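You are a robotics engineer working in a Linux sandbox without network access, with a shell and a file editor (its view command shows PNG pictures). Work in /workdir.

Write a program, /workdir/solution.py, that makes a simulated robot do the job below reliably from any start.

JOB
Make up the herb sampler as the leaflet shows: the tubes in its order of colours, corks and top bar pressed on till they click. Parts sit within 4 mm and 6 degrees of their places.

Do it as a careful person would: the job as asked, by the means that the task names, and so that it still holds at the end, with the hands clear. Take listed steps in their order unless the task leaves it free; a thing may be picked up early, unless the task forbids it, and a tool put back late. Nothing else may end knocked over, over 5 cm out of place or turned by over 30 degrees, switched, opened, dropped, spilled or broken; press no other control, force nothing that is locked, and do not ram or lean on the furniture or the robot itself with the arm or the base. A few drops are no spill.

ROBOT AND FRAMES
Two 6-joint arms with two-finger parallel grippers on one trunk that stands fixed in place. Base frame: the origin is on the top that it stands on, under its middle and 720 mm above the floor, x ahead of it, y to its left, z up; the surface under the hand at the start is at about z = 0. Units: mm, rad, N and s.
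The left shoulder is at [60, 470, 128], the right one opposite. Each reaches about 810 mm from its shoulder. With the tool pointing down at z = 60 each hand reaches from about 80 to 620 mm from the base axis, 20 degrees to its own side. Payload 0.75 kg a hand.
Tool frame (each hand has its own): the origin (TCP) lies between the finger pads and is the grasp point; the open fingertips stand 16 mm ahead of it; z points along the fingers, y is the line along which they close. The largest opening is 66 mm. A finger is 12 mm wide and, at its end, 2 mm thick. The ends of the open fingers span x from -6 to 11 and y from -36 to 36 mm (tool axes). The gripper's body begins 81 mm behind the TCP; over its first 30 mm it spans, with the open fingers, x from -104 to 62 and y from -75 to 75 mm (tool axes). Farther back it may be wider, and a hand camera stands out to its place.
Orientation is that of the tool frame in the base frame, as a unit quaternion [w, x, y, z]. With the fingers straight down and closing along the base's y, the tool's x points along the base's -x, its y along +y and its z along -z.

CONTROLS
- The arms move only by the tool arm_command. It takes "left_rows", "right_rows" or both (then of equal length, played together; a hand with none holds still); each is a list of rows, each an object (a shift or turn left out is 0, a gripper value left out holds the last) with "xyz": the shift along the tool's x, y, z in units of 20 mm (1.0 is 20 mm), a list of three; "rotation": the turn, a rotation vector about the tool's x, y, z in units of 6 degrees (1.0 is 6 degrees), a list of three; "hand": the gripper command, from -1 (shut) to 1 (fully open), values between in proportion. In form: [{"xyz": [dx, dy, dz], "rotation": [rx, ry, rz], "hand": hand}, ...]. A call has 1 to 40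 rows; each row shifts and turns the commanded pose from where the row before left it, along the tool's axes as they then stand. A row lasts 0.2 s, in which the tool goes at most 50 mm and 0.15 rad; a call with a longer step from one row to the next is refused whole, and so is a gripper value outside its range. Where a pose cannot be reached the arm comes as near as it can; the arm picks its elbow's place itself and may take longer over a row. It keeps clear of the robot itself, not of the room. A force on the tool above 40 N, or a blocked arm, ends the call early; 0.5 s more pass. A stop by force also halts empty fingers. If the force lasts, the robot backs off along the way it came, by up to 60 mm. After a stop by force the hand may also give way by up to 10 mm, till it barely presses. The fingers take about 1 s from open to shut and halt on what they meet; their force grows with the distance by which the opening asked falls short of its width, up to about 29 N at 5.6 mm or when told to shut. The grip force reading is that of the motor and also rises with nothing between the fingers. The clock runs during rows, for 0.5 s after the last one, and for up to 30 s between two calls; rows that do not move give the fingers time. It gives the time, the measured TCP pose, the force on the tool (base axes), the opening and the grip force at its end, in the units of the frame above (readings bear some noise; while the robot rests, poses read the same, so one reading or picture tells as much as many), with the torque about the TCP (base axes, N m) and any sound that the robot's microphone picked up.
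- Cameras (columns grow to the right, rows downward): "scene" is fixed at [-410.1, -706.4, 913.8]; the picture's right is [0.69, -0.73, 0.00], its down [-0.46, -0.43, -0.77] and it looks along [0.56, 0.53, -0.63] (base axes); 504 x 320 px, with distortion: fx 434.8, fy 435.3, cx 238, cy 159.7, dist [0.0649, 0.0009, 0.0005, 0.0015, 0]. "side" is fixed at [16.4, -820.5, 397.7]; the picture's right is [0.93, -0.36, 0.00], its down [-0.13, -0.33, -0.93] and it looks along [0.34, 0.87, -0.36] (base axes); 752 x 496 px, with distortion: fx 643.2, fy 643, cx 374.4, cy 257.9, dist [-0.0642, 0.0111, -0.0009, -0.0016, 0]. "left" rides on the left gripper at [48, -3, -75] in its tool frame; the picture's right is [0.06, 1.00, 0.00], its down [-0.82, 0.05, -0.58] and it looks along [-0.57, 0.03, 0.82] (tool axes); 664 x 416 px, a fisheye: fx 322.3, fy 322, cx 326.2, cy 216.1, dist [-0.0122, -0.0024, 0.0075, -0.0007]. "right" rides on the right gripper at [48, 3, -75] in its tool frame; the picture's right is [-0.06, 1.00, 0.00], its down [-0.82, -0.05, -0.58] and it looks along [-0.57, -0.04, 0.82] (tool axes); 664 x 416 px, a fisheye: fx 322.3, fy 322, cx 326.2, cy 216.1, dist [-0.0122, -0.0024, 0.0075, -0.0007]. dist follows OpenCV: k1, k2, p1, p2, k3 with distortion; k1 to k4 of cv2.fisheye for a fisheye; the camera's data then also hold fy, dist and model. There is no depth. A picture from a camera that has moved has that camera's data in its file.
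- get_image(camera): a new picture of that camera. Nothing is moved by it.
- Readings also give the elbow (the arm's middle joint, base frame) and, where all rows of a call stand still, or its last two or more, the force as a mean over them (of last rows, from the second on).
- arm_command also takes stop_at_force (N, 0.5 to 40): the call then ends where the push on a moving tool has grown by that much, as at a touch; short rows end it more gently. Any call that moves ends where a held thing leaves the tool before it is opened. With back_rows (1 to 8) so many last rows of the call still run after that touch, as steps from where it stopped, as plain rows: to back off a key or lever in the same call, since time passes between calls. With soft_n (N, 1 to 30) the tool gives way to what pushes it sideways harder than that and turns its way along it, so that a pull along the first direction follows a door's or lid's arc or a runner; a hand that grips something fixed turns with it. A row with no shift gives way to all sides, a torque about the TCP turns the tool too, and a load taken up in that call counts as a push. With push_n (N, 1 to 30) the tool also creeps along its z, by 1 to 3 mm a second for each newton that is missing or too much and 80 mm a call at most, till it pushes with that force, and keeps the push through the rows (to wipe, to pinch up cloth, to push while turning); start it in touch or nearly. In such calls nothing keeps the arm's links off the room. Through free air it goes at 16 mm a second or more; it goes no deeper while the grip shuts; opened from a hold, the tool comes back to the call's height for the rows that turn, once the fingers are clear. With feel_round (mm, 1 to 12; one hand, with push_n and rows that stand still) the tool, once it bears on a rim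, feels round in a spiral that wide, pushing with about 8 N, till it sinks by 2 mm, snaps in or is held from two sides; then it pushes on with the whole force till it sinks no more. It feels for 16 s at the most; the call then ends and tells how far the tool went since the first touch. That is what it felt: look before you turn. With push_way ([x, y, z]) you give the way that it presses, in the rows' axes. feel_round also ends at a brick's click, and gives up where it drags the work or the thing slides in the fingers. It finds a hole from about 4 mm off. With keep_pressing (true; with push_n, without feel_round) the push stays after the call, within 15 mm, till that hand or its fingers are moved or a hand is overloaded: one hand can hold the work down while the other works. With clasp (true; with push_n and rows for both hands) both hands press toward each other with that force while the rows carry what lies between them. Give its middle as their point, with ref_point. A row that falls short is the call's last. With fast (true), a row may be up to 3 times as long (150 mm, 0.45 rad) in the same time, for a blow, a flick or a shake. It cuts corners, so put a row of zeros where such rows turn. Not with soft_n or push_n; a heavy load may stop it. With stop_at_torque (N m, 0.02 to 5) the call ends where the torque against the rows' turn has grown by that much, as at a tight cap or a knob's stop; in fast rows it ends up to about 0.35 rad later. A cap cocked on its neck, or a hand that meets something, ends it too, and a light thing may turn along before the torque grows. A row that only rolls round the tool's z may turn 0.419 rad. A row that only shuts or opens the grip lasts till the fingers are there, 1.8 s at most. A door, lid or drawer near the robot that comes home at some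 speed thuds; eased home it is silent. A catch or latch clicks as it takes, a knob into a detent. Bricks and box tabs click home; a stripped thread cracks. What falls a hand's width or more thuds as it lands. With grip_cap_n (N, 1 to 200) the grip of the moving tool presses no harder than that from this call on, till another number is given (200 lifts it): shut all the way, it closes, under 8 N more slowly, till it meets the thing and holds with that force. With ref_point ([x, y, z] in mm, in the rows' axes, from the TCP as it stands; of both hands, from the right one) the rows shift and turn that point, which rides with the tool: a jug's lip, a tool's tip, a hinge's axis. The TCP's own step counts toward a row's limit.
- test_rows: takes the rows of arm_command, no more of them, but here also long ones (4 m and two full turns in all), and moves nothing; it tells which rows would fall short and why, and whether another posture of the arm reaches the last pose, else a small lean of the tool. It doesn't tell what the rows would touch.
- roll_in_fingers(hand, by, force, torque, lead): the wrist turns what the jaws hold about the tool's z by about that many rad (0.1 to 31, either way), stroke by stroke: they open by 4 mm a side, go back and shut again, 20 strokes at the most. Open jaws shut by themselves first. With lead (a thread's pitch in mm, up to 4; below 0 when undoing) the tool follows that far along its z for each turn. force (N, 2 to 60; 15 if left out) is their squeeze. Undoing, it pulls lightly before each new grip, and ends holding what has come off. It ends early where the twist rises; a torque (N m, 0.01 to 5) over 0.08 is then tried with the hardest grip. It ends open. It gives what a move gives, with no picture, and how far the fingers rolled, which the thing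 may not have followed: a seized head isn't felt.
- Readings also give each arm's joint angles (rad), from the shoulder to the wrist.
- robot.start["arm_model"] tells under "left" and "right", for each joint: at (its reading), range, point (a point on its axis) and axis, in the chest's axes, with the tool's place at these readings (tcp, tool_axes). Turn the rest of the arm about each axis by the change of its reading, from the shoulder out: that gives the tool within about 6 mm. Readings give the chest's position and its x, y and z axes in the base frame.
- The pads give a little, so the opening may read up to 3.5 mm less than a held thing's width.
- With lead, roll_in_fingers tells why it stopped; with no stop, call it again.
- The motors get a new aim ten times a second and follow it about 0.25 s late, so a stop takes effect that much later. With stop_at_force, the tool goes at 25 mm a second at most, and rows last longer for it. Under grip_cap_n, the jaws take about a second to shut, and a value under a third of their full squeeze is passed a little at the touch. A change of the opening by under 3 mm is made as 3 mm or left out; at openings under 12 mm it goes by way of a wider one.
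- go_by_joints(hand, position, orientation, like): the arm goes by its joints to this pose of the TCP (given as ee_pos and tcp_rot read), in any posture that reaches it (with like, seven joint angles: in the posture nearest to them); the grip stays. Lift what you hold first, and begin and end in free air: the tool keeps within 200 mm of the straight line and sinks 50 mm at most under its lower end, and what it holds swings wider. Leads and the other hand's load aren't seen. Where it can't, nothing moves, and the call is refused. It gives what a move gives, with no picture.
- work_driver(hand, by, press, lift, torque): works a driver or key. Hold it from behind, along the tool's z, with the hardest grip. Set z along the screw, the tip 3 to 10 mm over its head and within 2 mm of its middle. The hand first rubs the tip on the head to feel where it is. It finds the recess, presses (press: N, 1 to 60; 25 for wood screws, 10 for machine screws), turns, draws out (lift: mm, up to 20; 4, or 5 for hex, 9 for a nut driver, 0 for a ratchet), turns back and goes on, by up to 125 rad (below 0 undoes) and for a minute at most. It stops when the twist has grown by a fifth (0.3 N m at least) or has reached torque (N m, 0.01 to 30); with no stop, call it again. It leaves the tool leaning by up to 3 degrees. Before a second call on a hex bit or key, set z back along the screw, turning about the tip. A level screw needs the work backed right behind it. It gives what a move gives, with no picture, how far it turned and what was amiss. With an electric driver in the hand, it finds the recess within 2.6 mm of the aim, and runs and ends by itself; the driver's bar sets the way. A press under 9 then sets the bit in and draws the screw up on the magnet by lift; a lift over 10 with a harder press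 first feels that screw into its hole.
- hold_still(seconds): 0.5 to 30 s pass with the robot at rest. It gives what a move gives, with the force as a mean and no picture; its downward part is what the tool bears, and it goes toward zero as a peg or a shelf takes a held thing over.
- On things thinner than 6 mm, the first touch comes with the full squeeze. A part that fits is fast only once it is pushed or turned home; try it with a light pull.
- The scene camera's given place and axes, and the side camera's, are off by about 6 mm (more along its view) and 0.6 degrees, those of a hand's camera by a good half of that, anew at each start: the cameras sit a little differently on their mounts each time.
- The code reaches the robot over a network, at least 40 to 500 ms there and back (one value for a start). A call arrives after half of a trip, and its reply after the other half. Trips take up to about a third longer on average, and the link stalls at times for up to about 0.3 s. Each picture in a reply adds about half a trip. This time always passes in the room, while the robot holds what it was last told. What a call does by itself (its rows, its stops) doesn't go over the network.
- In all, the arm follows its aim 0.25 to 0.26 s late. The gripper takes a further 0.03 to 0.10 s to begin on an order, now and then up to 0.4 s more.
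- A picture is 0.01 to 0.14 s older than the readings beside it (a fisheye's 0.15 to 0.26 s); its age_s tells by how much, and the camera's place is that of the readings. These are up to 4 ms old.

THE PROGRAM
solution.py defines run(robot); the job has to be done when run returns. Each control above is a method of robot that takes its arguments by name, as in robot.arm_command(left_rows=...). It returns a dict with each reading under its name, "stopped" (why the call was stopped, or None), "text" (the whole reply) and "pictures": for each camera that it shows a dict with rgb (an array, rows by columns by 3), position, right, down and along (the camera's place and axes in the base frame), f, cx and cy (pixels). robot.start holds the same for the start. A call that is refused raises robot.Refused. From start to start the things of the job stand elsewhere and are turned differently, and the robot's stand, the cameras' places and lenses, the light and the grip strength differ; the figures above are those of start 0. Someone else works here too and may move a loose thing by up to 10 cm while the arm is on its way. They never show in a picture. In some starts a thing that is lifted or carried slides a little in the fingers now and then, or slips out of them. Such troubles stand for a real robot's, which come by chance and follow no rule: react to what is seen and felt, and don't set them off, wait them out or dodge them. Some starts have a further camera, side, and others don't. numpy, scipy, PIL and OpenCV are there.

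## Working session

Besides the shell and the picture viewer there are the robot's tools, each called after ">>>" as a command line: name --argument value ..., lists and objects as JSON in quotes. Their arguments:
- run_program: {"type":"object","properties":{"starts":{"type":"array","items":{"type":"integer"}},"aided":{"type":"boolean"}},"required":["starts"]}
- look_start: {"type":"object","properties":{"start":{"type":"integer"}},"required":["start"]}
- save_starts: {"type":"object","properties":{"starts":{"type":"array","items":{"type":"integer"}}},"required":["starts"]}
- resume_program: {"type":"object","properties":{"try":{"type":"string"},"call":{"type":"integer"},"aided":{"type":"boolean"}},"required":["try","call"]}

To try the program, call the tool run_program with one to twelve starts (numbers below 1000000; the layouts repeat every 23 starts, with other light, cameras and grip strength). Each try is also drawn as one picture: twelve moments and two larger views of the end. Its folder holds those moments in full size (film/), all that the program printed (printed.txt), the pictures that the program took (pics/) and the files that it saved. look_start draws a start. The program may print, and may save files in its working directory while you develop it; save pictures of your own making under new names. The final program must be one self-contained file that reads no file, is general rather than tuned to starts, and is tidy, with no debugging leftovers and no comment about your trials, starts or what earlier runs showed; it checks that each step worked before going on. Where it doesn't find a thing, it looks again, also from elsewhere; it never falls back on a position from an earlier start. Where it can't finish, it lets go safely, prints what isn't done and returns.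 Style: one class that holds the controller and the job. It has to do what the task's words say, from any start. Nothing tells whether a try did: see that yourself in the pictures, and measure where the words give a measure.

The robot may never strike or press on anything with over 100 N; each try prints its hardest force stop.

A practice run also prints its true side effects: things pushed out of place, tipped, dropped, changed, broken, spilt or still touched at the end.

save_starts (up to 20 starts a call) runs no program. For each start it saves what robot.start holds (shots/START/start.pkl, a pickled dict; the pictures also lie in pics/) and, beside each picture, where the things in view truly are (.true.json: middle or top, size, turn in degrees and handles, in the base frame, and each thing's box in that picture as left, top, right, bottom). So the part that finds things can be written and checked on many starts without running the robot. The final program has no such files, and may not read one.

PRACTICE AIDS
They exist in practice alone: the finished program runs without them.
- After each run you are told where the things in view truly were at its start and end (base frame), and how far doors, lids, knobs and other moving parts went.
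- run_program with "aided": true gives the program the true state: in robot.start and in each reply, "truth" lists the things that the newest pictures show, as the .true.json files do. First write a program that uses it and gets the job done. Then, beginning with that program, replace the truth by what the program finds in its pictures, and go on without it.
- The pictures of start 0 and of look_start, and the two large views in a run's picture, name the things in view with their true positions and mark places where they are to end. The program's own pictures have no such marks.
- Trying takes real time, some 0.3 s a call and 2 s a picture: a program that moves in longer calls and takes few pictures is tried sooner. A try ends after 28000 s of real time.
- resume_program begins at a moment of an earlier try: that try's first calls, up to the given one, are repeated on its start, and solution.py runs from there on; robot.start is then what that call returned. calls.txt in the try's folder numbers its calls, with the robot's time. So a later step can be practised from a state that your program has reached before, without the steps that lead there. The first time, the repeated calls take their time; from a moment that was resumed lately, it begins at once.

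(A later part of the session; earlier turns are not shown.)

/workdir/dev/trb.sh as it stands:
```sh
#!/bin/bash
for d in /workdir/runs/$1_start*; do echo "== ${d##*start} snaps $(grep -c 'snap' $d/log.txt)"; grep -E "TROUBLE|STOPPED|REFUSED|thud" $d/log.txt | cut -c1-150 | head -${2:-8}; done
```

>>> run_program --starts '[240,241,242,243,244,245,246,247,248,249,250,251]'

```text
start 240: the program ran to its end; ended at 857 s after 467 calls; force stops 0; side effects: none; picture: runs/050_start240/film.png
truly, at the start (base frame, mm): teak tube stand middle [349.0, 16.0, 73.0], turned -95.0 degrees; moringa tube middle [353.0, 378.0, 61.0], turned -90.0 degrees; roselle tube middle [293.0, 379.0, 61.0], turned -90.0 degrees; lemongrass tube middle [353.0, 262.0, 61.0], turned -90.0 degrees; blue pea tube middle [293.0, 321.0, 61.0], turned -90.0 degrees; turmeric tube middle [293.0, 263.0, 61.0], turned -90.0 degrees; basil tube middle [353.0, 320.0, 61.0], turned -90.0 degrees; cork middle [277.0, -186.0, 13.0], turned -143.0 degrees; cork middle [311.0, -260.0, 18.0], turned 16.0 degrees; cork middle [336.0, -344.0, 18.0], turned 174.0 degrees; cork middle [368.0, -215.0, 18.0], turned 95.0 degrees; cork middle [389.0, -257.0, 18.0], turned 72.0 degrees; cork middle [271.0, -319.0, 12.0], turned 17.0 degrees; top bar middle [441.0, 144.0, 8.0], turned -92.0 degrees; small parts board middle [343.0, -273.0, 3.0], turned -85.0 degrees; filling block middle [323.0, 320.0, 13.0], turned -90.0 degrees
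truly, at the end (base frame, mm): teak tube stand middle [349.0, 16.0, 73.0], turned -95.0 degrees; moringa tube middle [359.0, 121.0, 65.0], turned -153.0 degrees; roselle tube middle [354.0, 78.0, 65.0], turned -135.0 degrees; lemongrass tube middle [351.0, 36.0, 65.0], turned -105.0 degrees; blue pea tube middle [347.0, -6.0, 65.0], turned -135.0 degrees; turmeric tube middle [343.0, -47.0, 65.0], turned -99.0 degrees; basil tube middle [339.0, -89.0, 65.0], turned -133.0 degrees; cork middle [359.0, 121.0, 121.0], turned -110.0 degrees; cork middle [339.0, -89.0, 121.0], turned 31.0 degrees; cork middle [354.0, 78.0, 121.0], turned -96.0 degrees; cork middle [347.0, -6.0, 121.0], turned 65.0 degrees; cork middle [343.0, -47.0, 121.0], turned 95.0 degrees; cork middle [351.0, 36.0, 121.0], turned 37.0 degrees; top bar middle [349.0, 16.0, 142.0], turned -95.0 degrees; filling block middle [323.0, 320.0, 13.0], turned -90.0 degrees; tea towel middle [347.0, -479.0, 15.0], its own corners [[223.0, -441.0, 1.0], [210.0, -563.0, 1.0], [485.0, -576.0, 1.0], [499.0, -434.0, 1.0]], 44% lying open

start 241: the program ran to its end; ended at 901 s after 491 calls; force stops 0; side effects: none; picture: runs/050_start241/film.png
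truly, at the start (base frame, mm): teak tube stand middle [273.0, 106.0, 73.0], turned 100.0 degrees; moringa tube middle [351.0, 465.0, 61.0], turned -89.0 degrees; roselle tube middle [291.0, 464.0, 61.0], turned -89.0 degrees; lemongrass tube middle [352.0, 349.0, 61.0], turned -89.0 degrees; blue pea tube middle [291.0, 406.0, 61.0], turned -89.0 degrees; turmeric tube middle [292.0, 348.0, 61.0], turned -89.0 degrees; basil tube middle [351.0, 407.0, 61.0], turned -89.0 degrees; cork middle [308.0, -144.0, 18.0], turned 90.0 degrees; cork middle [308.0, -200.0, 18.0], turned 90.0 degrees; cork middle [311.0, -297.0, 13.0], turned -17.0 degrees; cork middle [368.0, -144.0, 18.0], turned 90.0 degrees; cork middle [364.0, -209.0, 18.0], turned 134.0 degrees; cork middle [368.0, -256.0, 18.0], turned 90.0 degrees; top bar middle [449.0, -5.0, 8.0], turned 76.0 degrees; small parts board middle [338.0, -200.0, 3.0], turned -90.0 degrees; sampler leaflet middle [620.0, 76.0, 133.0], turned -92.0 degrees
truly, at the end (base frame, mm): teak tube stand middle [273.0, 106.0, 73.0], turned 100.0 degrees; moringa tube middle [292.0, 3.0, 65.0], turned -152.0 degrees; roselle tube middle [285.0, 44.0, 65.0], turned -152.0 degrees; lemongrass tube middle [277.0, 85.0, 65.0], turned -131.0 degrees; blue pea tube middle [270.0, 127.0, 65.0], turned -138.0 degrees; turmeric tube middle [262.0, 168.0, 65.0], turned -111.0 degrees; basil tube middle [254.0, 209.0, 65.0], turned -141.0 degrees; cork middle [277.0, 85.0, 121.0], turned 107.0 degrees; cork middle [292.0, 3.0, 121.0], turned 115.0 degrees; cork middle [254.0, 209.0, 121.0], turned -23.0 degrees; cork middle [285.0, 44.0, 121.0], turned 129.0 degrees; cork middle [270.0, 127.0, 121.0], turned 132.0 degrees; cork middle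 [262.0, 168.0, 121.0], turned 125.0 degrees; top bar middle [273.0, 106.0, 142.0], turned 100.0 degrees; filling block middle [321.0, 406.0, 13.0], turned -89.0 degrees; tea towel middle [347.0, -429.0, 15.0], its own corners [[223.0, -391.0, 1.0], [210.0, -513.0, 1.0], [485.0, -526.0, 1.0], [499.0, -384.0, 1.0]], 44% lying open

start 242: the program ran to its end; ended at 976 s after 503 calls; force stops 0; side effects: none; picture: runs/050_start242/film.png
truly, at the start (base frame, mm): teak tube stand middle [306.0, 23.0, 73.0], turned 100.0 degrees; moringa tube middle [389.0, 408.0, 61.0], turned -82.0 degrees; roselle tube middle [329.0, 399.0, 61.0], turned -82.0 degrees; lemongrass tube middle [405.0, 293.0, 61.0], turned -82.0 degrees; blue pea tube middle [337.0, 342.0, 61.0], turned -82.0 degrees; turmeric tube middle [346.0, 285.0, 61.0], turned -82.0 degrees; basil tube middle [397.0, 351.0, 61.0], turned -82.0 degrees; cork middle [266.0, -176.0, 13.0], turned 93.0 degrees; cork middle [320.0, -259.0, 18.0], turned 172.0 degrees; cork middle [308.0, -306.0, 18.0], turned 90.0 degrees; cork middle [380.0, -173.0, 18.0], turned -12.0 degrees; cork middle [368.0, -250.0, 18.0], turned 90.0 degrees; cork middle [366.0, -350.0, 14.0], turned 0.0 degrees; top bar middle [456.0, -126.0, 8.0], turned -79.0 degrees; small parts board middle [338.0, -250.0, 3.0], turned -90.0 degrees; filling block middle [367.0, 346.0, 13.0], turned -82.0 degrees
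truly, at the end (base frame, mm): teak tube stand middle [306.0, 23.0, 73.0], turned 100.0 degrees; moringa tube middle [324.0, -81.0, 65.0], turned -136.0 degrees; roselle tube middle [317.0, -40.0, 65.0], turned -132.0 degrees; lemongrass tube middle [310.0, 2.0, 65.0], turned -120.0 degrees; blue pea tube middle [302.0, 43.0, 65.0], turned -121.0 degrees; turmeric tube middle [294.0, 85.0, 65.0], turned -113.0 degrees; basil tube middle [287.0, 126.0, 65.0], turned -143.0 degrees; cork middle [294.0, 85.0, 121.0], turned 125.0 degrees; cork middle [324.0, -81.0, 121.0], turned -156.0 degrees; cork middle [302.0, 43.0, 121.0], turned 128.0 degrees; cork middle [310.0, 2.0, 121.0], turned -14.0 degrees; cork middle [317.0, -40.0, 121.0], turned 111.0 degrees; cork middle [287.0, 126.0, 121.0], turned 93.0 degrees; top bar middle [306.0, 23.0, 142.0], turned -80.0 degrees; filling block middle [365.0, 347.0, 13.0], turned -82.0 degrees; tea towel middle [347.0, -479.0, 15.0], its own corners [[223.0, -441.0, 1.0], [210.0, -563.0, 1.0], [485.0, -576.0, 1.0], [500.0, -434.0, 1.0]], 44% lying open

start 243: the program ran to its end; ended at 960 s after 483 calls; force stops 1, the hardest at 40 N; side effects: none; picture: runs/050_start243/film.png
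truly, at the start (base frame, mm): teak tube stand middle [330.0, -3.0, 73.0], turned -89.0 degrees; moringa tube middle [403.0, 326.0, 61.0], turned -90.0 degrees; roselle tube middle [343.0, 326.0, 61.0], turned -90.0 degrees; lemongrass tube middle [404.0, 210.0, 61.0], turned -90.0 degrees; blue pea tube middle [344.0, 268.0, 61.0], turned -90.0 degrees; turmeric tube middle [344.0, 210.0, 61.0], turned -90.0 degrees; basil tube middle [404.0, 268.0, 61.0], turned -90.0 degrees; cork middle [322.0, -231.0, 18.0], turned -139.0 degrees; cork middle [269.0, -343.0, 12.0], turned -176.0 degrees; cork middle [319.0, -399.0, 13.0], turned -156.0 degrees; cork middle [368.0, -244.0, 18.0], turned 90.0 degrees; cork middle [368.0, -300.0, 18.0], turned 90.0 degrees; cork middle [368.0, -356.0, 18.0], turned 90.0 degrees; top bar middle [446.0, -15.0, 8.0], turned -97.0 degrees; filling block middle [374.0, 268.0, 13.0], turned -90.0 degrees; small parts board middle [338.0, -300.0, 3.0], turned -90.0 degrees
truly, at the end (base frame, mm): teak tube stand middle [330.0, -3.0, 73.0], turned -89.0 degrees; moringa tube middle [329.0, 101.0, 65.0], turned -141.0 degrees; roselle tube middle [329.0, 59.0, 65.0], turned -125.0 degrees; lemongrass tube middle [331.0, 17.0, 65.0], turned -111.0 degrees; blue pea tube middle [331.0, -25.0, 65.0], turned -128.0 degrees; turmeric tube middle [331.0, -66.0, 65.0], turned -106.0 degrees; basil tube middle [331.0, -108.0, 65.0], turned -134.0 degrees; cork middle [331.0, -25.0, 121.0], turned -106.0 degrees; cork middle [331.0, 17.0, 121.0], turned -147.0 degrees; cork middle [329.0, 101.0, 121.0], turned 31.0 degrees; cork middle [331.0, -66.0, 121.0], turned 114.0 degrees; cork middle [331.0, -108.0, 121.0], turned 122.0 degrees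; cork middle [329.0, 59.0, 121.0], turned 129.0 degrees; top bar middle [330.0, -3.0, 142.0], turned -89.0 degrees; small parts board middle [338.0, -300.0, 3.0], turned -90.0 degrees; filling block middle [374.0, 268.0, 13.0], turned -90.0 degrees

start 244: the program ran to its end; ended at 929 s after 560 calls; force stops 0; side effects: none; picture: runs/050_start244/film.png
truly, at the start (base frame, mm): teak tube stand middle [340.0, 37.0, 73.0], turned -92.0 degrees; moringa tube middle [361.0, 402.0, 61.0], turned -88.0 degrees; roselle tube middle [301.0, 399.0, 61.0], turned -88.0 degrees; lemongrass tube middle [366.0, 286.0, 61.0], turned -88.0 degrees; blue pea tube middle [303.0, 341.0, 61.0], turned -88.0 degrees; turmeric tube middle [306.0, 283.0, 61.0], turned -88.0 degrees; basil tube middle [363.0, 344.0, 61.0], turned -88.0 degrees; cork middle [296.0, -216.0, 18.0], turned 98.0 degrees; cork middle [293.0, -284.0, 18.0], turned -24.0 degrees; cork middle [312.0, -326.0, 18.0], turned 98.0 degrees; cork middle [355.0, -207.0, 18.0], turned 98.0 degrees; cork middle [383.0, -254.0, 18.0], turned 12.0 degrees; cork middle [371.0, -318.0, 18.0], turned 98.0 degrees; top bar middle [444.0, 98.0, 8.0], turned -83.0 degrees; small parts board middle [333.0, -267.0, 3.0], turned -82.0 degrees; filling block middle [333.0, 343.0, 13.0], turned -88.0 degrees
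truly, at the end (base frame, mm): teak tube stand middle [340.0, 37.0, 73.0], turned -92.0 degrees; moringa tube middle [344.0, 142.0, 65.0], turned -152.0 degrees; roselle tube middle [342.0, 100.0, 65.0], turned -134.0 degrees; lemongrass tube middle [341.0, 58.0, 65.0], turned -118.0 degrees; blue pea tube middle [340.0, 16.0, 65.0], turned -126.0 degrees; turmeric tube middle [338.0, -26.0, 65.0], turned -97.0 degrees; basil tube middle [337.0, -68.0, 65.0], turned -126.0 degrees; cork middle [340.0, 16.0, 121.0], turned -81.0 degrees; cork middle [337.0, -68.0, 121.0], turned -34.0 degrees; cork middle [342.0, 100.0, 121.0], turned 125.0 degrees; cork middle [344.0, 142.0, 121.0], turned 167.0 degrees; cork middle [338.0, -26.0, 121.0], turned 36.0 degrees; cork middle [341.0, 58.0, 121.0], turned 160.0 degrees; top bar middle [340.0, 37.0, 142.0], turned -92.0 degrees; filling block middle [333.0, 343.0, 13.0], turned -88.0 degrees; tea towel middle [347.0, -479.0, 15.0], its own corners [[223.0, -441.0, 1.0], [210.0, -563.0, 1.0], [485.0, -576.0, 1.0], [499.0, -434.0, 1.0]], 44% lying open

start 245: the program ran to its end; ended at 922 s after 500 calls; force stops 0; side effects: none; picture: runs/050_start245/film.png
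truly, at the start (base frame, mm): teak tube stand middle [324.0, 59.0, 73.0], turned -85.0 degrees; moringa tube middle [368.0, 406.0, 61.0], turned -74.0 degrees; roselle tube middle [310.0, 389.0, 61.0], turned -74.0 degrees; lemongrass tube middle [400.0, 295.0, 61.0], turned -74.0 degrees; blue pea tube middle [326.0, 334.0, 61.0], turned -74.0 degrees; turmeric tube middle [343.0, 278.0, 61.0], turned -74.0 degrees; basil tube middle [384.0, 350.0, 61.0], turned -74.0 degrees; cork middle [290.0, -137.0, 13.0], turned 167.0 degrees; cork middle [291.0, -240.0, 18.0], turned 83.0 degrees; cork middle [315.0, -341.0, 12.0], turned -175.0 degrees; cork middle [341.0, -170.0, 18.0], turned -165.0 degrees; cork middle [351.0, -248.0, 18.0], turned 83.0 degrees; cork middle [385.0, -303.0, 13.0], turned 107.0 degrees; top bar middle [444.0, 54.0, 8.0], turned -86.0 degrees; small parts board middle [321.0, -244.0, 3.0], turned -97.0 degrees; filling block middle [355.0, 342.0, 13.0], turned -74.0 degrees
truly, at the end (base frame, mm): teak tube stand middle [324.0, 59.0, 73.0], turned -85.0 degrees; moringa tube middle [315.0, 164.0, 65.0], turned -133.0 degrees; roselle tube middle [319.0, 122.0, 65.0], turned -112.0 degrees; lemongrass tube middle [323.0, 80.0, 65.0], turned -59.0 degrees; blue pea tube middle [326.0, 39.0, 65.0], turned -117.0 degrees; turmeric tube middle [330.0, -3.0, 65.0], turned -96.0 degrees; basil tube middle [333.0, -45.0, 65.0], turned -106.0 degrees; cork middle [319.0, 122.0, 121.0], turned -179.0 degrees; cork middle [330.0, -3.0, 121.0], turned 104.0 degrees; cork middle [323.0, 80.0, 121.0], turned -61.0 degrees; cork middle [326.0, 39.0, 121.0], turned -146.0 degrees; cork middle [333.0, -45.0, 121.0], turned 110.0 degrees; cork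 middle [315.0, 164.0, 121.0], turned -146.0 degrees; top bar middle [324.0, 59.0, 142.0], turned -85.0 degrees; filling block middle [355.0, 342.0, 13.0], turned -74.0 degrees; tea towel middle [347.0, -479.0, 15.0], its own corners [[223.0, -441.0, 1.0], [210.0, -563.0, 1.0], [485.0, -576.0, 1.0], [499.0, -434.0, 1.0]], 44% lying open

start 246: the program ran to its end; ended at 936 s after 491 calls; force stops 0; side effects: none; picture: runs/050_start246/film.png
truly, at the start (base frame, mm): teak tube stand middle [286.0, -22.0, 73.0], turned -65.0 degrees; moringa tube middle [389.0, 319.0, 61.0], turned -105.0 degrees; roselle tube middle [331.0, 334.0, 61.0], turned -105.0 degrees; lemongrass tube middle [359.0, 207.0, 61.0], turned -105.0 degrees; blue pea tube middle [316.0, 278.0, 61.0], turned -105.0 degrees; turmeric tube middle [301.0, 222.0, 61.0], turned -105.0 degrees; basil tube middle [374.0, 263.0, 61.0], turned -105.0 degrees; cork middle [303.0, -214.0, 12.0], turned 95.0 degrees; cork middle [288.0, -317.0, 14.0], turned -105.0 degrees; cork middle [352.0, -351.0, 18.0], turned 168.0 degrees; cork middle [407.0, -247.0, 18.0], turned 83.0 degrees; cork middle [401.0, -302.0, 18.0], turned 83.0 degrees; cork middle [377.0, -391.0, 12.0], turned -91.0 degrees; top bar middle [439.0, 5.0, 8.0], turned -94.0 degrees; small parts board middle [371.0, -299.0, 3.0], turned -97.0 degrees; filling block middle [345.0, 270.0, 13.0], turned -105.0 degrees
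truly, at the end (base frame, mm): teak tube stand middle [286.0, -22.0, 73.0], turned -65.0 degrees; moringa tube middle [241.0, 73.0, 65.0], turned -144.0 degrees; roselle tube middle [259.0, 35.0, 65.0], turned -143.0 degrees; lemongrass tube middle [277.0, -3.0, 65.0], turned -128.0 degrees; blue pea tube middle [295.0, -41.0, 65.0], turned -134.0 degrees; turmeric tube middle [313.0, -79.0, 65.0], turned -153.0 degrees; basil tube middle [330.0, -117.0, 65.0], turned -152.0 degrees; cork middle [295.0, -41.0, 121.0], turned 133.0 degrees; cork middle [241.0, 73.0, 121.0], turned 50.0 degrees; cork middle [277.0, -3.0, 121.0], turned -114.0 degrees; cork middle [313.0, -79.0, 121.0], turned 119.0 degrees; cork middle [330.0, -117.0, 121.0], turned 142.0 degrees; cork middle [259.0, 35.0, 121.0], turned 40.0 degrees; top bar middle [286.0, -22.0, 142.0], turned -65.0 degrees; filling block middle [344.0, 271.0, 13.0], turned -105.0 degrees; small parts board middle [371.0, -299.0, 3.0], turned -97.0 degrees

start 247: the program ran to its end; ended at 1130 s after 592 calls; force stops 0; side effects: none; picture: runs/050_start247/film.png
truly, at the start (base frame, mm): teak tube stand middle [352.0, 26.0, 73.0], turned -102.0 degrees; moringa tube middle [354.0, 403.0, 61.0], turned -63.0 degrees; roselle tube middle [300.0, 376.0, 61.0], turned -63.0 degrees; lemongrass tube middle [406.0, 300.0, 61.0], turned -63.0 degrees; blue pea tube middle [327.0, 324.0, 61.0], turned -63.0 degrees; turmeric tube middle [353.0, 272.0, 61.0], turned -63.0 degrees; basil tube middle [380.0, 351.0, 61.0], turned -63.0 degrees; cork middle [308.0, -194.0, 18.0], turned 90.0 degrees; cork middle [320.0, -256.0, 18.0], turned 141.0 degrees; cork middle [298.0, -356.0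, 13.0], turned 2.0 degrees; cork middle [377.0, -145.0, 13.0], turned -18.0 degrees; cork middle [412.0, -225.0, 14.0], turned -78.0 degrees; cork middle [368.0, -306.0, 18.0], turned 90.0 degrees; top bar middle [463.0, -135.0, 8.0], turned -87.0 degrees; small parts board middle [338.0, -250.0, 3.0], turned -90.0 degrees; sampler leaflet middle [611.0, -80.0, 133.0], turned -88.0 degrees
truly, at the end (base frame, mm): teak tube stand middle [352.0, 26.0, 73.0], turned -102.0 degrees; moringa tube middle [373.0, 129.0, 65.0], turned -136.0 degrees; roselle tube middle [365.0, 88.0, 65.0], turned -113.0 degrees; lemongrass tube middle [356.0, 46.0, 65.0], turned -93.0 degrees; blue pea tube middle [347.0, 5.0, 65.0], turned -121.0 degrees; turmeric tube middle [339.0, -36.0, 65.0], turned -95.0 degrees; basil tube middle [330.0, -77.0, 65.0], turned -129.0 degrees; cork middle [347.0, 5.0, 121.0], turned 105.0 degrees; cork middle [339.0, -36.0, 121.0], turned 160.0 degrees; cork middle [373.0, 129.0, 121.0], turned -47.0 degrees; cork middle [356.0, 46.0, 121.0], turned 59.0 degrees; cork middle [365.0, 88.0, 121.0], turned -38.0 degrees; cork middle [330.0, -77.0, 121.0], turned 112.0 degrees; top bar middle [352.0, 26.0, 142.0], turned -102.0 degrees; filling block middle [351.0, 337.0, 13.0], turned -63.0 degrees; tea towel middle [347.0, -479.0, 15.0], its own corners [[223.0, -441.0, 1.0], [210.0, -563.0, 1.0], [485.0, -576.0, 1.0], [499.0, -434.0, 1.0]], 44% lying open

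start 248: the program ran to its end; ended at 917 s after 523 calls; force stops 0; side effects: none; picture: runs/050_start248/film.png
truly, at the start (base frame, mm): teak tube stand middle [283.0, 67.0, 73.0], turned -104.0 degrees; moringa tube middle [378.0, 392.0, 61.0], turned -94.0 degrees; roselle tube middle [318.0, 396.0, 61.0], turned -94.0 degrees; lemongrass tube middle [370.0, 276.0, 61.0], turned -94.0 degrees; blue pea tube middle [314.0, 338.0, 61.0], turned -94.0 degrees; turmeric tube middle [310.0, 280.0, 61.0], turned -94.0 degrees; basil tube middle [374.0, 334.0, 61.0], turned -94.0 degrees; cork middle [294.0, -207.0, 18.0], turned 23.0 degrees; cork middle [310.0, -255.0, 18.0], turned 87.0 degrees; cork middle [255.0, -318.0, 13.0], turned -89.0 degrees; cork middle [372.0, -202.0, 18.0], turned 87.0 degrees; cork middle [386.0, -244.0, 18.0], turned 5.0 degrees; cork middle [410.0, -353.0, 13.0], turned -131.0 degrees; top bar middle [443.0, 14.0, 8.0], turned -88.0 degrees; small parts board middle [340.0, -256.0, 3.0], turned -93.0 degrees; sampler leaflet middle [595.0, -34.0, 133.0], turned -86.0 degrees
truly, at the end (base frame, mm): teak tube stand middle [283.0, 67.0, 73.0], turned -104.0 degrees; moringa tube middle [308.0, 169.0, 65.0], turned -171.0 degrees; roselle tube middle [297.0, 128.0, 65.0], turned -152.0 degrees; lemongrass tube middle [288.0, 87.0, 65.0], turned -121.0 degrees; blue pea tube middle [278.0, 46.0, 65.0], turned -140.0 degrees; turmeric tube middle [267.0, 5.0, 65.0], turned -130.0 degrees; basil tube middle [258.0, -35.0, 65.0], turned -145.0 degrees; cork middle [267.0, 5.0, 121.0], turned 20.0 degrees; cork middle [288.0, 87.0, 121.0], turned 123.0 degrees; cork middle [297.0, 128.0, 121.0],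 turned -42.0 degrees; cork middle [278.0, 46.0, 121.0], turned 63.0 degrees; cork middle [258.0, -35.0, 121.0], turned 32.0 degrees; cork middle [308.0, 169.0, 121.0], turned 140.0 degrees; top bar middle [283.0, 67.0, 142.0], turned -104.0 degrees; filling block middle [340.0, 336.0, 13.0], turned -93.0 degrees; tea towel middle [347.0, -479.0, 15.0], its own corners [[223.0, -441.0, 1.0], [210.0, -563.0, 1.0], [485.0, -576.0, 1.0], [500.0, -434.0, 1.0]], 44% lying open

start 249: the program ran to its end; ended at 918 s after 513 calls; force stops 0; side effects: none; picture: runs/050_start249/film.png
truly, at the start (base frame, mm): teak tube stand middle [327.0, 44.0, 73.0], turned -94.0 degrees; moringa tube middle [368.0, 373.0, 61.0], turned -90.0 degrees; roselle tube middle [308.0, 373.0, 61.0], turned -90.0 degrees; lemongrass tube middle [368.0, 257.0, 61.0], turned -90.0 degrees; blue pea tube middle [308.0, 315.0, 61.0], turned -90.0 degrees; turmeric tube middle [308.0, 257.0, 61.0], turned -90.0 degrees; basil tube middle [368.0, 315.0, 61.0], turned -90.0 degrees; cork middle [287.0, -147.0, 12.0], turned 85.0 degrees; cork middle [303.0, -265.0, 18.0], turned 99.0 degrees; cork middle [269.0, -345.0, 13.0], turned -70.0 degrees; cork middle [366.0, -195.0, 18.0], turned -34.0 degrees; cork middle [362.0, -255.0, 18.0], turned 99.0 degrees; cork middle [424.0, -341.0, 13.0], turned 54.0 degrees; top bar middle [443.0, 130.0, 8.0], turned -87.0 degrees; small parts board middle [332.0, -260.0, 3.0], turned -81.0 degrees; filling block middle [338.0, 315.0, 13.0], turned -90.0 degrees
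truly, at the end (base frame, mm): teak tube stand middle [327.0, 44.0, 73.0], turned -94.0 degrees; moringa tube middle [334.0, 149.0, 65.0], turned -153.0 degrees; roselle tube middle [332.0, 107.0, 65.0], turned -133.0 degrees; lemongrass tube middle [328.0, 65.0, 65.0], turned -119.0 degrees; blue pea tube middle [325.0, 23.0, 65.0], turned -122.0 degrees; turmeric tube middle [323.0, -19.0, 65.0], turned -98.0 degrees; basil tube middle [320.0, -61.0, 65.0], turned -127.0 degrees; cork middle [325.0, 23.0, 121.0], turned 25.0 degrees; cork middle [328.0, 65.0, 121.0], turned 129.0 degrees; cork middle [334.0, 149.0, 121.0], turned 28.0 degrees; cork middle [323.0, -19.0, 121.0], turned -22.0 degrees; cork middle [320.0, -61.0, 121.0], turned 119.0 degrees; cork middle [332.0, 107.0, 121.0], turned 151.0 degrees; top bar middle [327.0, 44.0, 142.0], turned -94.0 degrees; filling block middle [338.0, 315.0, 13.0], turned -90.0 degrees; tea towel middle [347.0, -479.0, 15.0], its own corners [[223.0, -441.0, 1.0], [210.0, -563.0, 1.0], [485.0, -576.0, 1.0], [500.0, -434.0, 1.0]], 44% lying open

start 250: the program ran to its end; ended at 953 s after 545 calls; force stops 0; side effects: none; picture: runs/050_start250/film.png
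truly, at the start (base frame, mm): teak tube stand middle [354.0, 17.0, 73.0], turned -92.0 degrees; moringa tube middle [379.0, 409.0, 61.0], turned -80.0 degrees; roselle tube middle [320.0, 399.0, 61.0], turned -80.0 degrees; lemongrass tube middle [399.0, 295.0, 61.0], turned -80.0 degrees; blue pea tube middle [330.0, 342.0, 61.0], turned -80.0 degrees; turmeric tube middle [340.0, 284.0, 61.0], turned -80.0 degrees; basil tube middle [389.0, 352.0, 61.0], turned -80.0 degrees; cork middle [287.0, -191.0, 18.0], turned 41.0 degrees; cork middle [404.0, -313.0, 12.0], turned 161.0 degrees; cork middle [301.0, -346.0, 13.0], turned -2.0 degrees; cork middle [337.0, -195.0, 18.0], turned -79.0 degrees; cork middle [420.0, -198.0, 13.0], turned 82.0 degrees; cork middle [353.0, -294.0, 18.0], turned 4.0 degrees; top bar middle [435.0, 29.0, 8.0], turned -89.0 degrees; small parts board middle [338.0, -250.0, 3.0], turned -90.0 degrees; sampler leaflet middle [606.0, -61.0, 133.0], turned -91.0 degrees
truly, at the end (base frame, mm): teak tube stand middle [354.0, 17.0, 73.0], turned -92.0 degrees; moringa tube middle [358.0, 122.0, 65.0], turned -149.0 degrees; roselle tube middle [357.0, 80.0, 65.0], turned -129.0 degrees; lemongrass tube middle [355.0, 38.0, 65.0], turned -108.0 degrees; blue pea tube middle [354.0, -5.0, 65.0], turned -131.0 degrees; turmeric tube middle [352.0, -47.0, 65.0], turned -96.0 degrees; basil tube middle [350.0, -88.0, 65.0], turned -122.0 degrees; cork middle [354.0, -5.0, 121.0], turned 78.0 degrees; cork middle [355.0, 38.0, 121.0], turned -166.0 degrees; cork middle [358.0, 122.0, 121.0], turned -23.0 degrees; cork middle [352.0, -47.0, 121.0], turned -51.0 degrees; cork middle [357.0, 80.0, 121.0], turned -103.0 degrees; cork middle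 [350.0, -88.0, 121.0], turned 30.0 degrees; top bar middle [354.0, 17.0, 142.0], turned -92.0 degrees; filling block middle [358.0, 347.0, 13.0], turned -80.0 degrees; tea towel middle [347.0, -479.0, 15.0], its own corners [[223.0, -441.0, 1.0], [210.0, -563.0, 1.0], [485.0, -576.0, 1.0], [499.0, -434.0, 1.0]], 44% lying open

start 251: the program ran to its end; ended at 1033 s after 489 calls; force stops 0; side effects: none; picture: runs/050_start251/film.png
truly, at the start (base frame, mm): teak tube stand middle [334.0, 23.0, 73.0], turned -88.0 degrees; moringa tube middle [405.0, 388.0, 61.0], turned -101.0 degrees; roselle tube middle [346.0, 399.0, 61.0], turned -101.0 degrees; lemongrass tube middle [383.0, 274.0, 61.0], turned -101.0 degrees; blue pea tube middle [335.0, 342.0, 61.0], turned -101.0 degrees; turmeric tube middle [324.0, 285.0, 61.0], turned -101.0 degrees; basil tube middle [394.0, 331.0, 61.0], turned -101.0 degrees; cork middle [281.0, -201.0, 18.0], turned 46.0 degrees; cork middle [404.0, -254.0, 12.0], turned 11.0 degrees; cork middle [305.0, -322.0, 18.0], turned 97.0 degrees; cork middle [361.0, -206.0, 18.0], turned 97.0 degrees; cork middle [361.0, -299.0, 18.0], turned 31.0 degrees; cork middle [375.0, -355.0, 13.0], turned 29.0 degrees; top bar middle [438.0, 32.0, 8.0], turned -88.0 degrees; filling block middle [364.0, 337.0, 13.0], turned -101.0 degrees; sampler leaflet middle [583.0, 83.0, 133.0], turned -92.0 degrees
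truly, at the end (base frame, mm): teak tube stand middle [334.0, 23.0, 73.0], turned -88.0 degrees; moringa tube middle [331.0, 127.0, 65.0], turned -160.0 degrees; roselle tube middle [332.0, 85.0, 65.0], turned -145.0 degrees; lemongrass tube middle [334.0, 44.0, 65.0], turned -128.0 degrees; blue pea tube middle [336.0, 2.0, 65.0], turned -149.0 degrees; turmeric tube middle [337.0, -41.0, 65.0], turned -132.0 degrees; basil tube middle [338.0, -82.0, 65.0], turned -136.0 degrees; cork middle [336.0, 2.0, 121.0], turned 57.0 degrees; cork middle [338.0, -82.0, 121.0], turned 41.0 degrees; cork middle [332.0, 85.0, 121.0], turned 112.0 degrees; cork middle [337.0, -41.0, 121.0], turned 118.0 degrees; cork middle [334.0, 44.0, 121.0], turned 79.0 degrees; cork middle [331.0, 127.0, 121.0], turned -118.0 degrees; top bar middle [334.0, 23.0, 142.0], turned -88.0 degrees; filling block middle [363.0, 337.0, 13.0], turned -101.0 degrees; tea towel middle [347.0, -479.0, 15.0], its own corners [[223.0, -441.0, 1.0], [210.0, -563.0, 1.0], [485.0, -576.0, 1.0], [500.0, -434.0, 1.0]], 44% lying open
```

```bash
cd /workdir/dev; ./trb.sh 050 | cut -c1-150
```

```text
== 240 snaps 7
== 241 snaps 7
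== 242 snaps 7
== 243 snaps 7
[400 801s] TROUBLE in take cork([215.0, 210.0, 11.4] t0) plan(L [-59, 10, 0, 0] c5) : the cork is not where it was
[479 951s] STOPPED arm_command stopped in row 4 (right hand): the force on the tool passed its limit at 40 N (the readings are from after the stop); t
[480 954s] TROUBLE in thumb top bar 0 : stopped in row 4 (right hand): the force on the tool passed its limit at 40 N (the readings are from after the
== 244 snaps 7
[200 338s] TROUBLE in take cork([356.5, -207.7, 11.0] t0) plan(R [27, 18, 0, 0] c6) : the cork is not where it was
[267 453s] TROUBLE in put cork 4 : cork 4 does not click
[271 456s] TROUBLE in put cork 4 : cork 4 sits askew
[467 772s] TROUBLE in take cork([337.6, -268.4, 20.0] t37) plan(R [346, 26, 0, 0] c5) : the cork has moved
== 245 snaps 7
[48 86s] STOPPED arm_command stopped in row 7 (left hand): the held thing left the tool; the commanded pose is now the measured one
[48 86s] TROUBLE in take tube([407.1, 294.8, 60.1] t1) plan(L [-27, 10, 0, 0] c1) : the tube has slipped out of the fingers
== 246 snaps 7
[141 270s] TROUBLE in insert L [-105.0, 0.0, 10.0] : the stand is not where it was
== 247 snaps 7
[66 112s] TROUBLE in survey_leaflet  : the leaflet cannot be read
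[184 327s] STOPPED arm_command stopped in row 6 (left hand): the held thing left the tool; the commanded pose is now the measured one
[184 327s] TROUBLE in take tube([354.7, 268.4, 59.0] t0) plan(L [-34, 18, 0, 0] c1) : the tube has slipped out of the fingers
[270 473s] TROUBLE in take cork([317.2, -259.5, 12.7] t1) plan(R [39, 10, 0, 0] c6) : the cork is not where it was
== 248 snaps 7
== 249 snaps 7
== 250 snaps 7
[60 95s] STOPPED arm_command stopped in row 6 (left hand): the held thing left the tool; the commanded pose is now the measured one
[60 95s] TROUBLE in take tube([401.5, 294.0, 59.2] t0) plan(L [-27, 10, 0, 0] c0) : the tube has slipped out of the fingers
== 251 snaps 7
[446 943s] TROUBLE in insert L [0.0, 0.0, 134.0] : the stand is not where it was
```

```bash
cd /workdir/dev; awk -F'[][ ]' '$2>=236 && $2<=300' /workdir/runs/050_start244/log.txt | cut -c1-130 | head -75
```

```text
[236 396s]       ease [-0.1, 0.1, -9.8, 0.1] -> [-0.2, -0.5, -4.3, 0.4]
[237 399s]       wring [0.1, 0.3, -3.4, -1.1]
[238 400s]       ease [-0.3, -0.8, -6.0, 1.5] -> [0.3, -1.3, -5.9, -0.7]
[239 403s]       wring [0.1, -0.2, -0.0, 0.4]
[240 404s]       ease [0.2, -1.1, -6.0, -1.1] -> [0.2, -1.2, -6.0, -0.3]
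[241 407s]       wring [0.1, -0.9, -0.2, -0.8]
[242 409s]       ease [0.1, -0.3, -6.0, 0.6] -> [0.1, -0.4, -6.0, -0.2]
[243 411s]       wring [0.3, 0.5, 0.0, -0.3]
[244 413s]       ease [-0.2, -0.9, -6.0, 0.1] -> [-0.2, -1.2, -6.1, -0.6]
[245 415s]       wring [0.5, 0.1, -0.1, -0.6]
[246 417s]       ease [-0.6, -1.3, -6.0, 0.0] -> [0.3, -0.4, -5.9, -0.6]
[247 419s]       wring [0.8, -1.1, -0.4, -0.9]
[249 422s]     opening 38.20 38.2 0.1
[250 424s] > inspect cork 4
[252 425s]     track v252 [-0.0, -0.1, 0.0][0.0, 0.0, -0.0] fit(76 0.96)
[252 425s]     measure v252 cork 4 [3.1, -4.8, 9.4][-2.9, 4.6, 0.0]
[252 425s] > thumb cork 4 8.39
[255 435s]     track v255 [0.0, 0.1, -0.0][0.0, -0.0, 0.0] fit(41 0.98)
[256 436s]       ease [1.6, 1.4, -5.1, 0.2] -> [0.9, 0.5, -1.9, 0.2]
[257 438s]       ease [0.9, 0.5, -10.9, 0.2] -> [-2.0, -0.4, -2.9, 0.5]
[257 438s]     touch [-20.6, -1.9, 142.1] lean 17
[258 440s]       pressed [-1.2, 0.2, -1.0] [-5.8, -0.4, 3.9]
[259 441s]       pressed [-2.2, 0.2, -1.8] [-10.4, -0.7, 6.2]
[260 443s]       pressed [-0.9, -0.3, -2.3] [3.6, -1.2, 18.5]
[261 444s]       pressed [-0.7, -0.7, -2.8] [8.3, -0.7, 23.7]
[262 446s]       pressed [-1.2, -1.0, -2.8] [6.2, -1.9, 26.6]
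[263 447s]       pressed [-0.8, -0.9, -2.9] [8.0, -0.8, 30.4]
[264 448s]       pressed [-0.8, -1.1, -3.0] [13.3, -2.0, 33.8]
[265 450s]       pressed [-1.1, -0.8, -3.1] [12.9, -3.0, 35.6]
[266 451s]       pressed [6.0, 2.1, 4.4] [-6.6, -0.0, -4.9]
[267 453s] TROUBLE in put cork 4 : cork 4 does not click
[267 453s] > recover 
[269 455s] > put cork 4
[269 455s] > inspect cork 4
[271 456s]     track v271 [-0.0, -0.0, 0.0][-0.0, -0.0, 0.0] fit(42 1.00)
[271 456s]     measure v271 cork 4 [-1.0, 2.4, 6.5][17.7, 16.9, 0.0]
[271 456s] TROUBLE in put cork 4 : cork 4 sits askew
[271 456s] > recover 
[273 458s] > put cork 4
[273 458s] > take cork([342.0, 13.6, 125.8] t24) plan(R [134, 50, 0, 0] c21)
[276 462s]     locate v276 cork([342.1, 14.2, 125.4] t25) -> True
[279 467s]     locate v279 cork([341.1, 14.7, 125.7] t25) -> True
[281 472s]     opening 0 25.2 33.0
[283 479s]     carry R [24] 30 0.48 -> 21
[283 479s] > insert R [-21.0, 0.0, 109.0]
[285 480s]     track v285 [0.1, -0.3, 0.0][0.0, 0.0, -0.0] fit(37 0.95)
[285 480s]     load v285 R True [0.1, -0.1, -1.0][0.2, 0.3, -0.1]
[288 483s]     track v288 [0.0, -0.2, -0.0][0.0, 0.0, -0.0] fit(37 0.95)
[288 483s]     load v288 R True [0.2, -0.1, -0.3][0.1, 0.5, -0.1]
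[289 484s]       ease [0.3, 0.3, -4.9, 0.1] -> [-0.0, -0.1, -2.6, -0.1]
[290 486s]       ease [-0.0, -0.1, -2.6, -0.1] -> [-0.1, -0.1, -0.6, -0.1]
[291 488s]       ease [-0.1, -0.1, -9.6, -0.1] -> [0.7, 0.7, 4.7, -0.2]
[293 490s]     opening 38.20 38.2 0.2
[294 492s] > inspect cork 4
[296 494s]     track v296 [-0.1, -0.0, 0.0][0.0, -0.0, -0.0] fit(42 0.93)
[296 494s]     measure v296 cork 4 [1.0, 0.2, -0.3][-0.1, 0.8, 0.0]
[296 494s] > thumb cork 4 0
[299 498s]     track v299 [-0.1, 0.3, 0.1][0.0, 0.0, 0.0] fit(42 1.00)
[300 499s]       ease [1.1, 0.4, -4.9, -0.4] -> [0.4, -0.2, -2.2, 0.3]
```

```bash
cd /workdir/dev; awk -F'[][ ]' '$2>=30 && $2<=80' /workdir/runs/050_start247/log.txt | grep -v "ease\|track" | cut -c1-230 | head -36
```

```text
[31 50s]     calibrate_mount [v22 v25 v28 v31] -> True
[31 50s]     find_stand v22 -> fit(253 0.97)
[31 50s]     plate_side v22 -> -0.00
[31 50s]     plate_side v25 -> 1.00
[31 50s]     plate_side v28 -> -0.00
[31 50s]     plate_side v31 -> 1.00
[31 50s] CHECKPOINT 031 31
[31 50s] CHECKPOINT 031 31
[31 50s] > survey_leaflet 
[35 57s]     find_tubes v35 -> [7]
[38 63s]     find_bars v38 -> [top bar([459.9, -139.7, 7.7] t0)]
[41 68s]     find_bars v41 -> []
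[44 73s]     find_bars v44 -> []
[47 78s]     find_bars v47 -> [top bar([460.2, -139.8, 7.4] t0)]
[50 83s]     find_bars v50 -> [top bar([459.9, -138.7, 7.6] t0)]
[54 92s]     find_bars v54 -> [top bar([461.2, -139.4, 7.8] t0)]
[57 97s]     find_bars v57 -> [top bar([460.3, -139.3, 7.8] t0)]
[60 102s]     find_bars v60 -> [top bar([460.8, -138.9, 7.7] t0)]
[63 107s]     find_bars v63 -> [top bar([460.6, -139.3, 7.3] t0)]
[66 112s]     find_bars v66 -> [top bar([460.9, -139.0, 8.0] t0)]
[66 112s] TROUBLE in survey_leaflet  : the leaflet cannot be read
[66 112s] > recover 
[68 115s] > survey_leaflet 
[72 121s]     find_tubes v72 -> [tube([408.1, 295.5, 59.5] t0) tube([354.7, 268.4, 59.0] t0) tube([302.2, 372.6, 58.7] t0) tube([328.5, 320.4, 58.6] t0) tube([382.0, 347.6, 59.5] t0) tube([356.4, 399.9, 58.7] t0)]
[75 127s]     find_bars v75 -> [top bar([460.7, -139.3, 7.8] t0)]
[75 127s] CHECKPOINT 075 75
[75 127s] CHECKPOINT 075 75
[79 135s]     find_corks v79 -> [cork([318.1, -257.3, 14.4] t0) cork([295.3, -358.9, 10.0] t89) cork([366.4, -308.1, 13.7] t0) cork([306.4, -194.1, 13.4] t0) cork([376.3, -146.2, 12.1] t92)]
```

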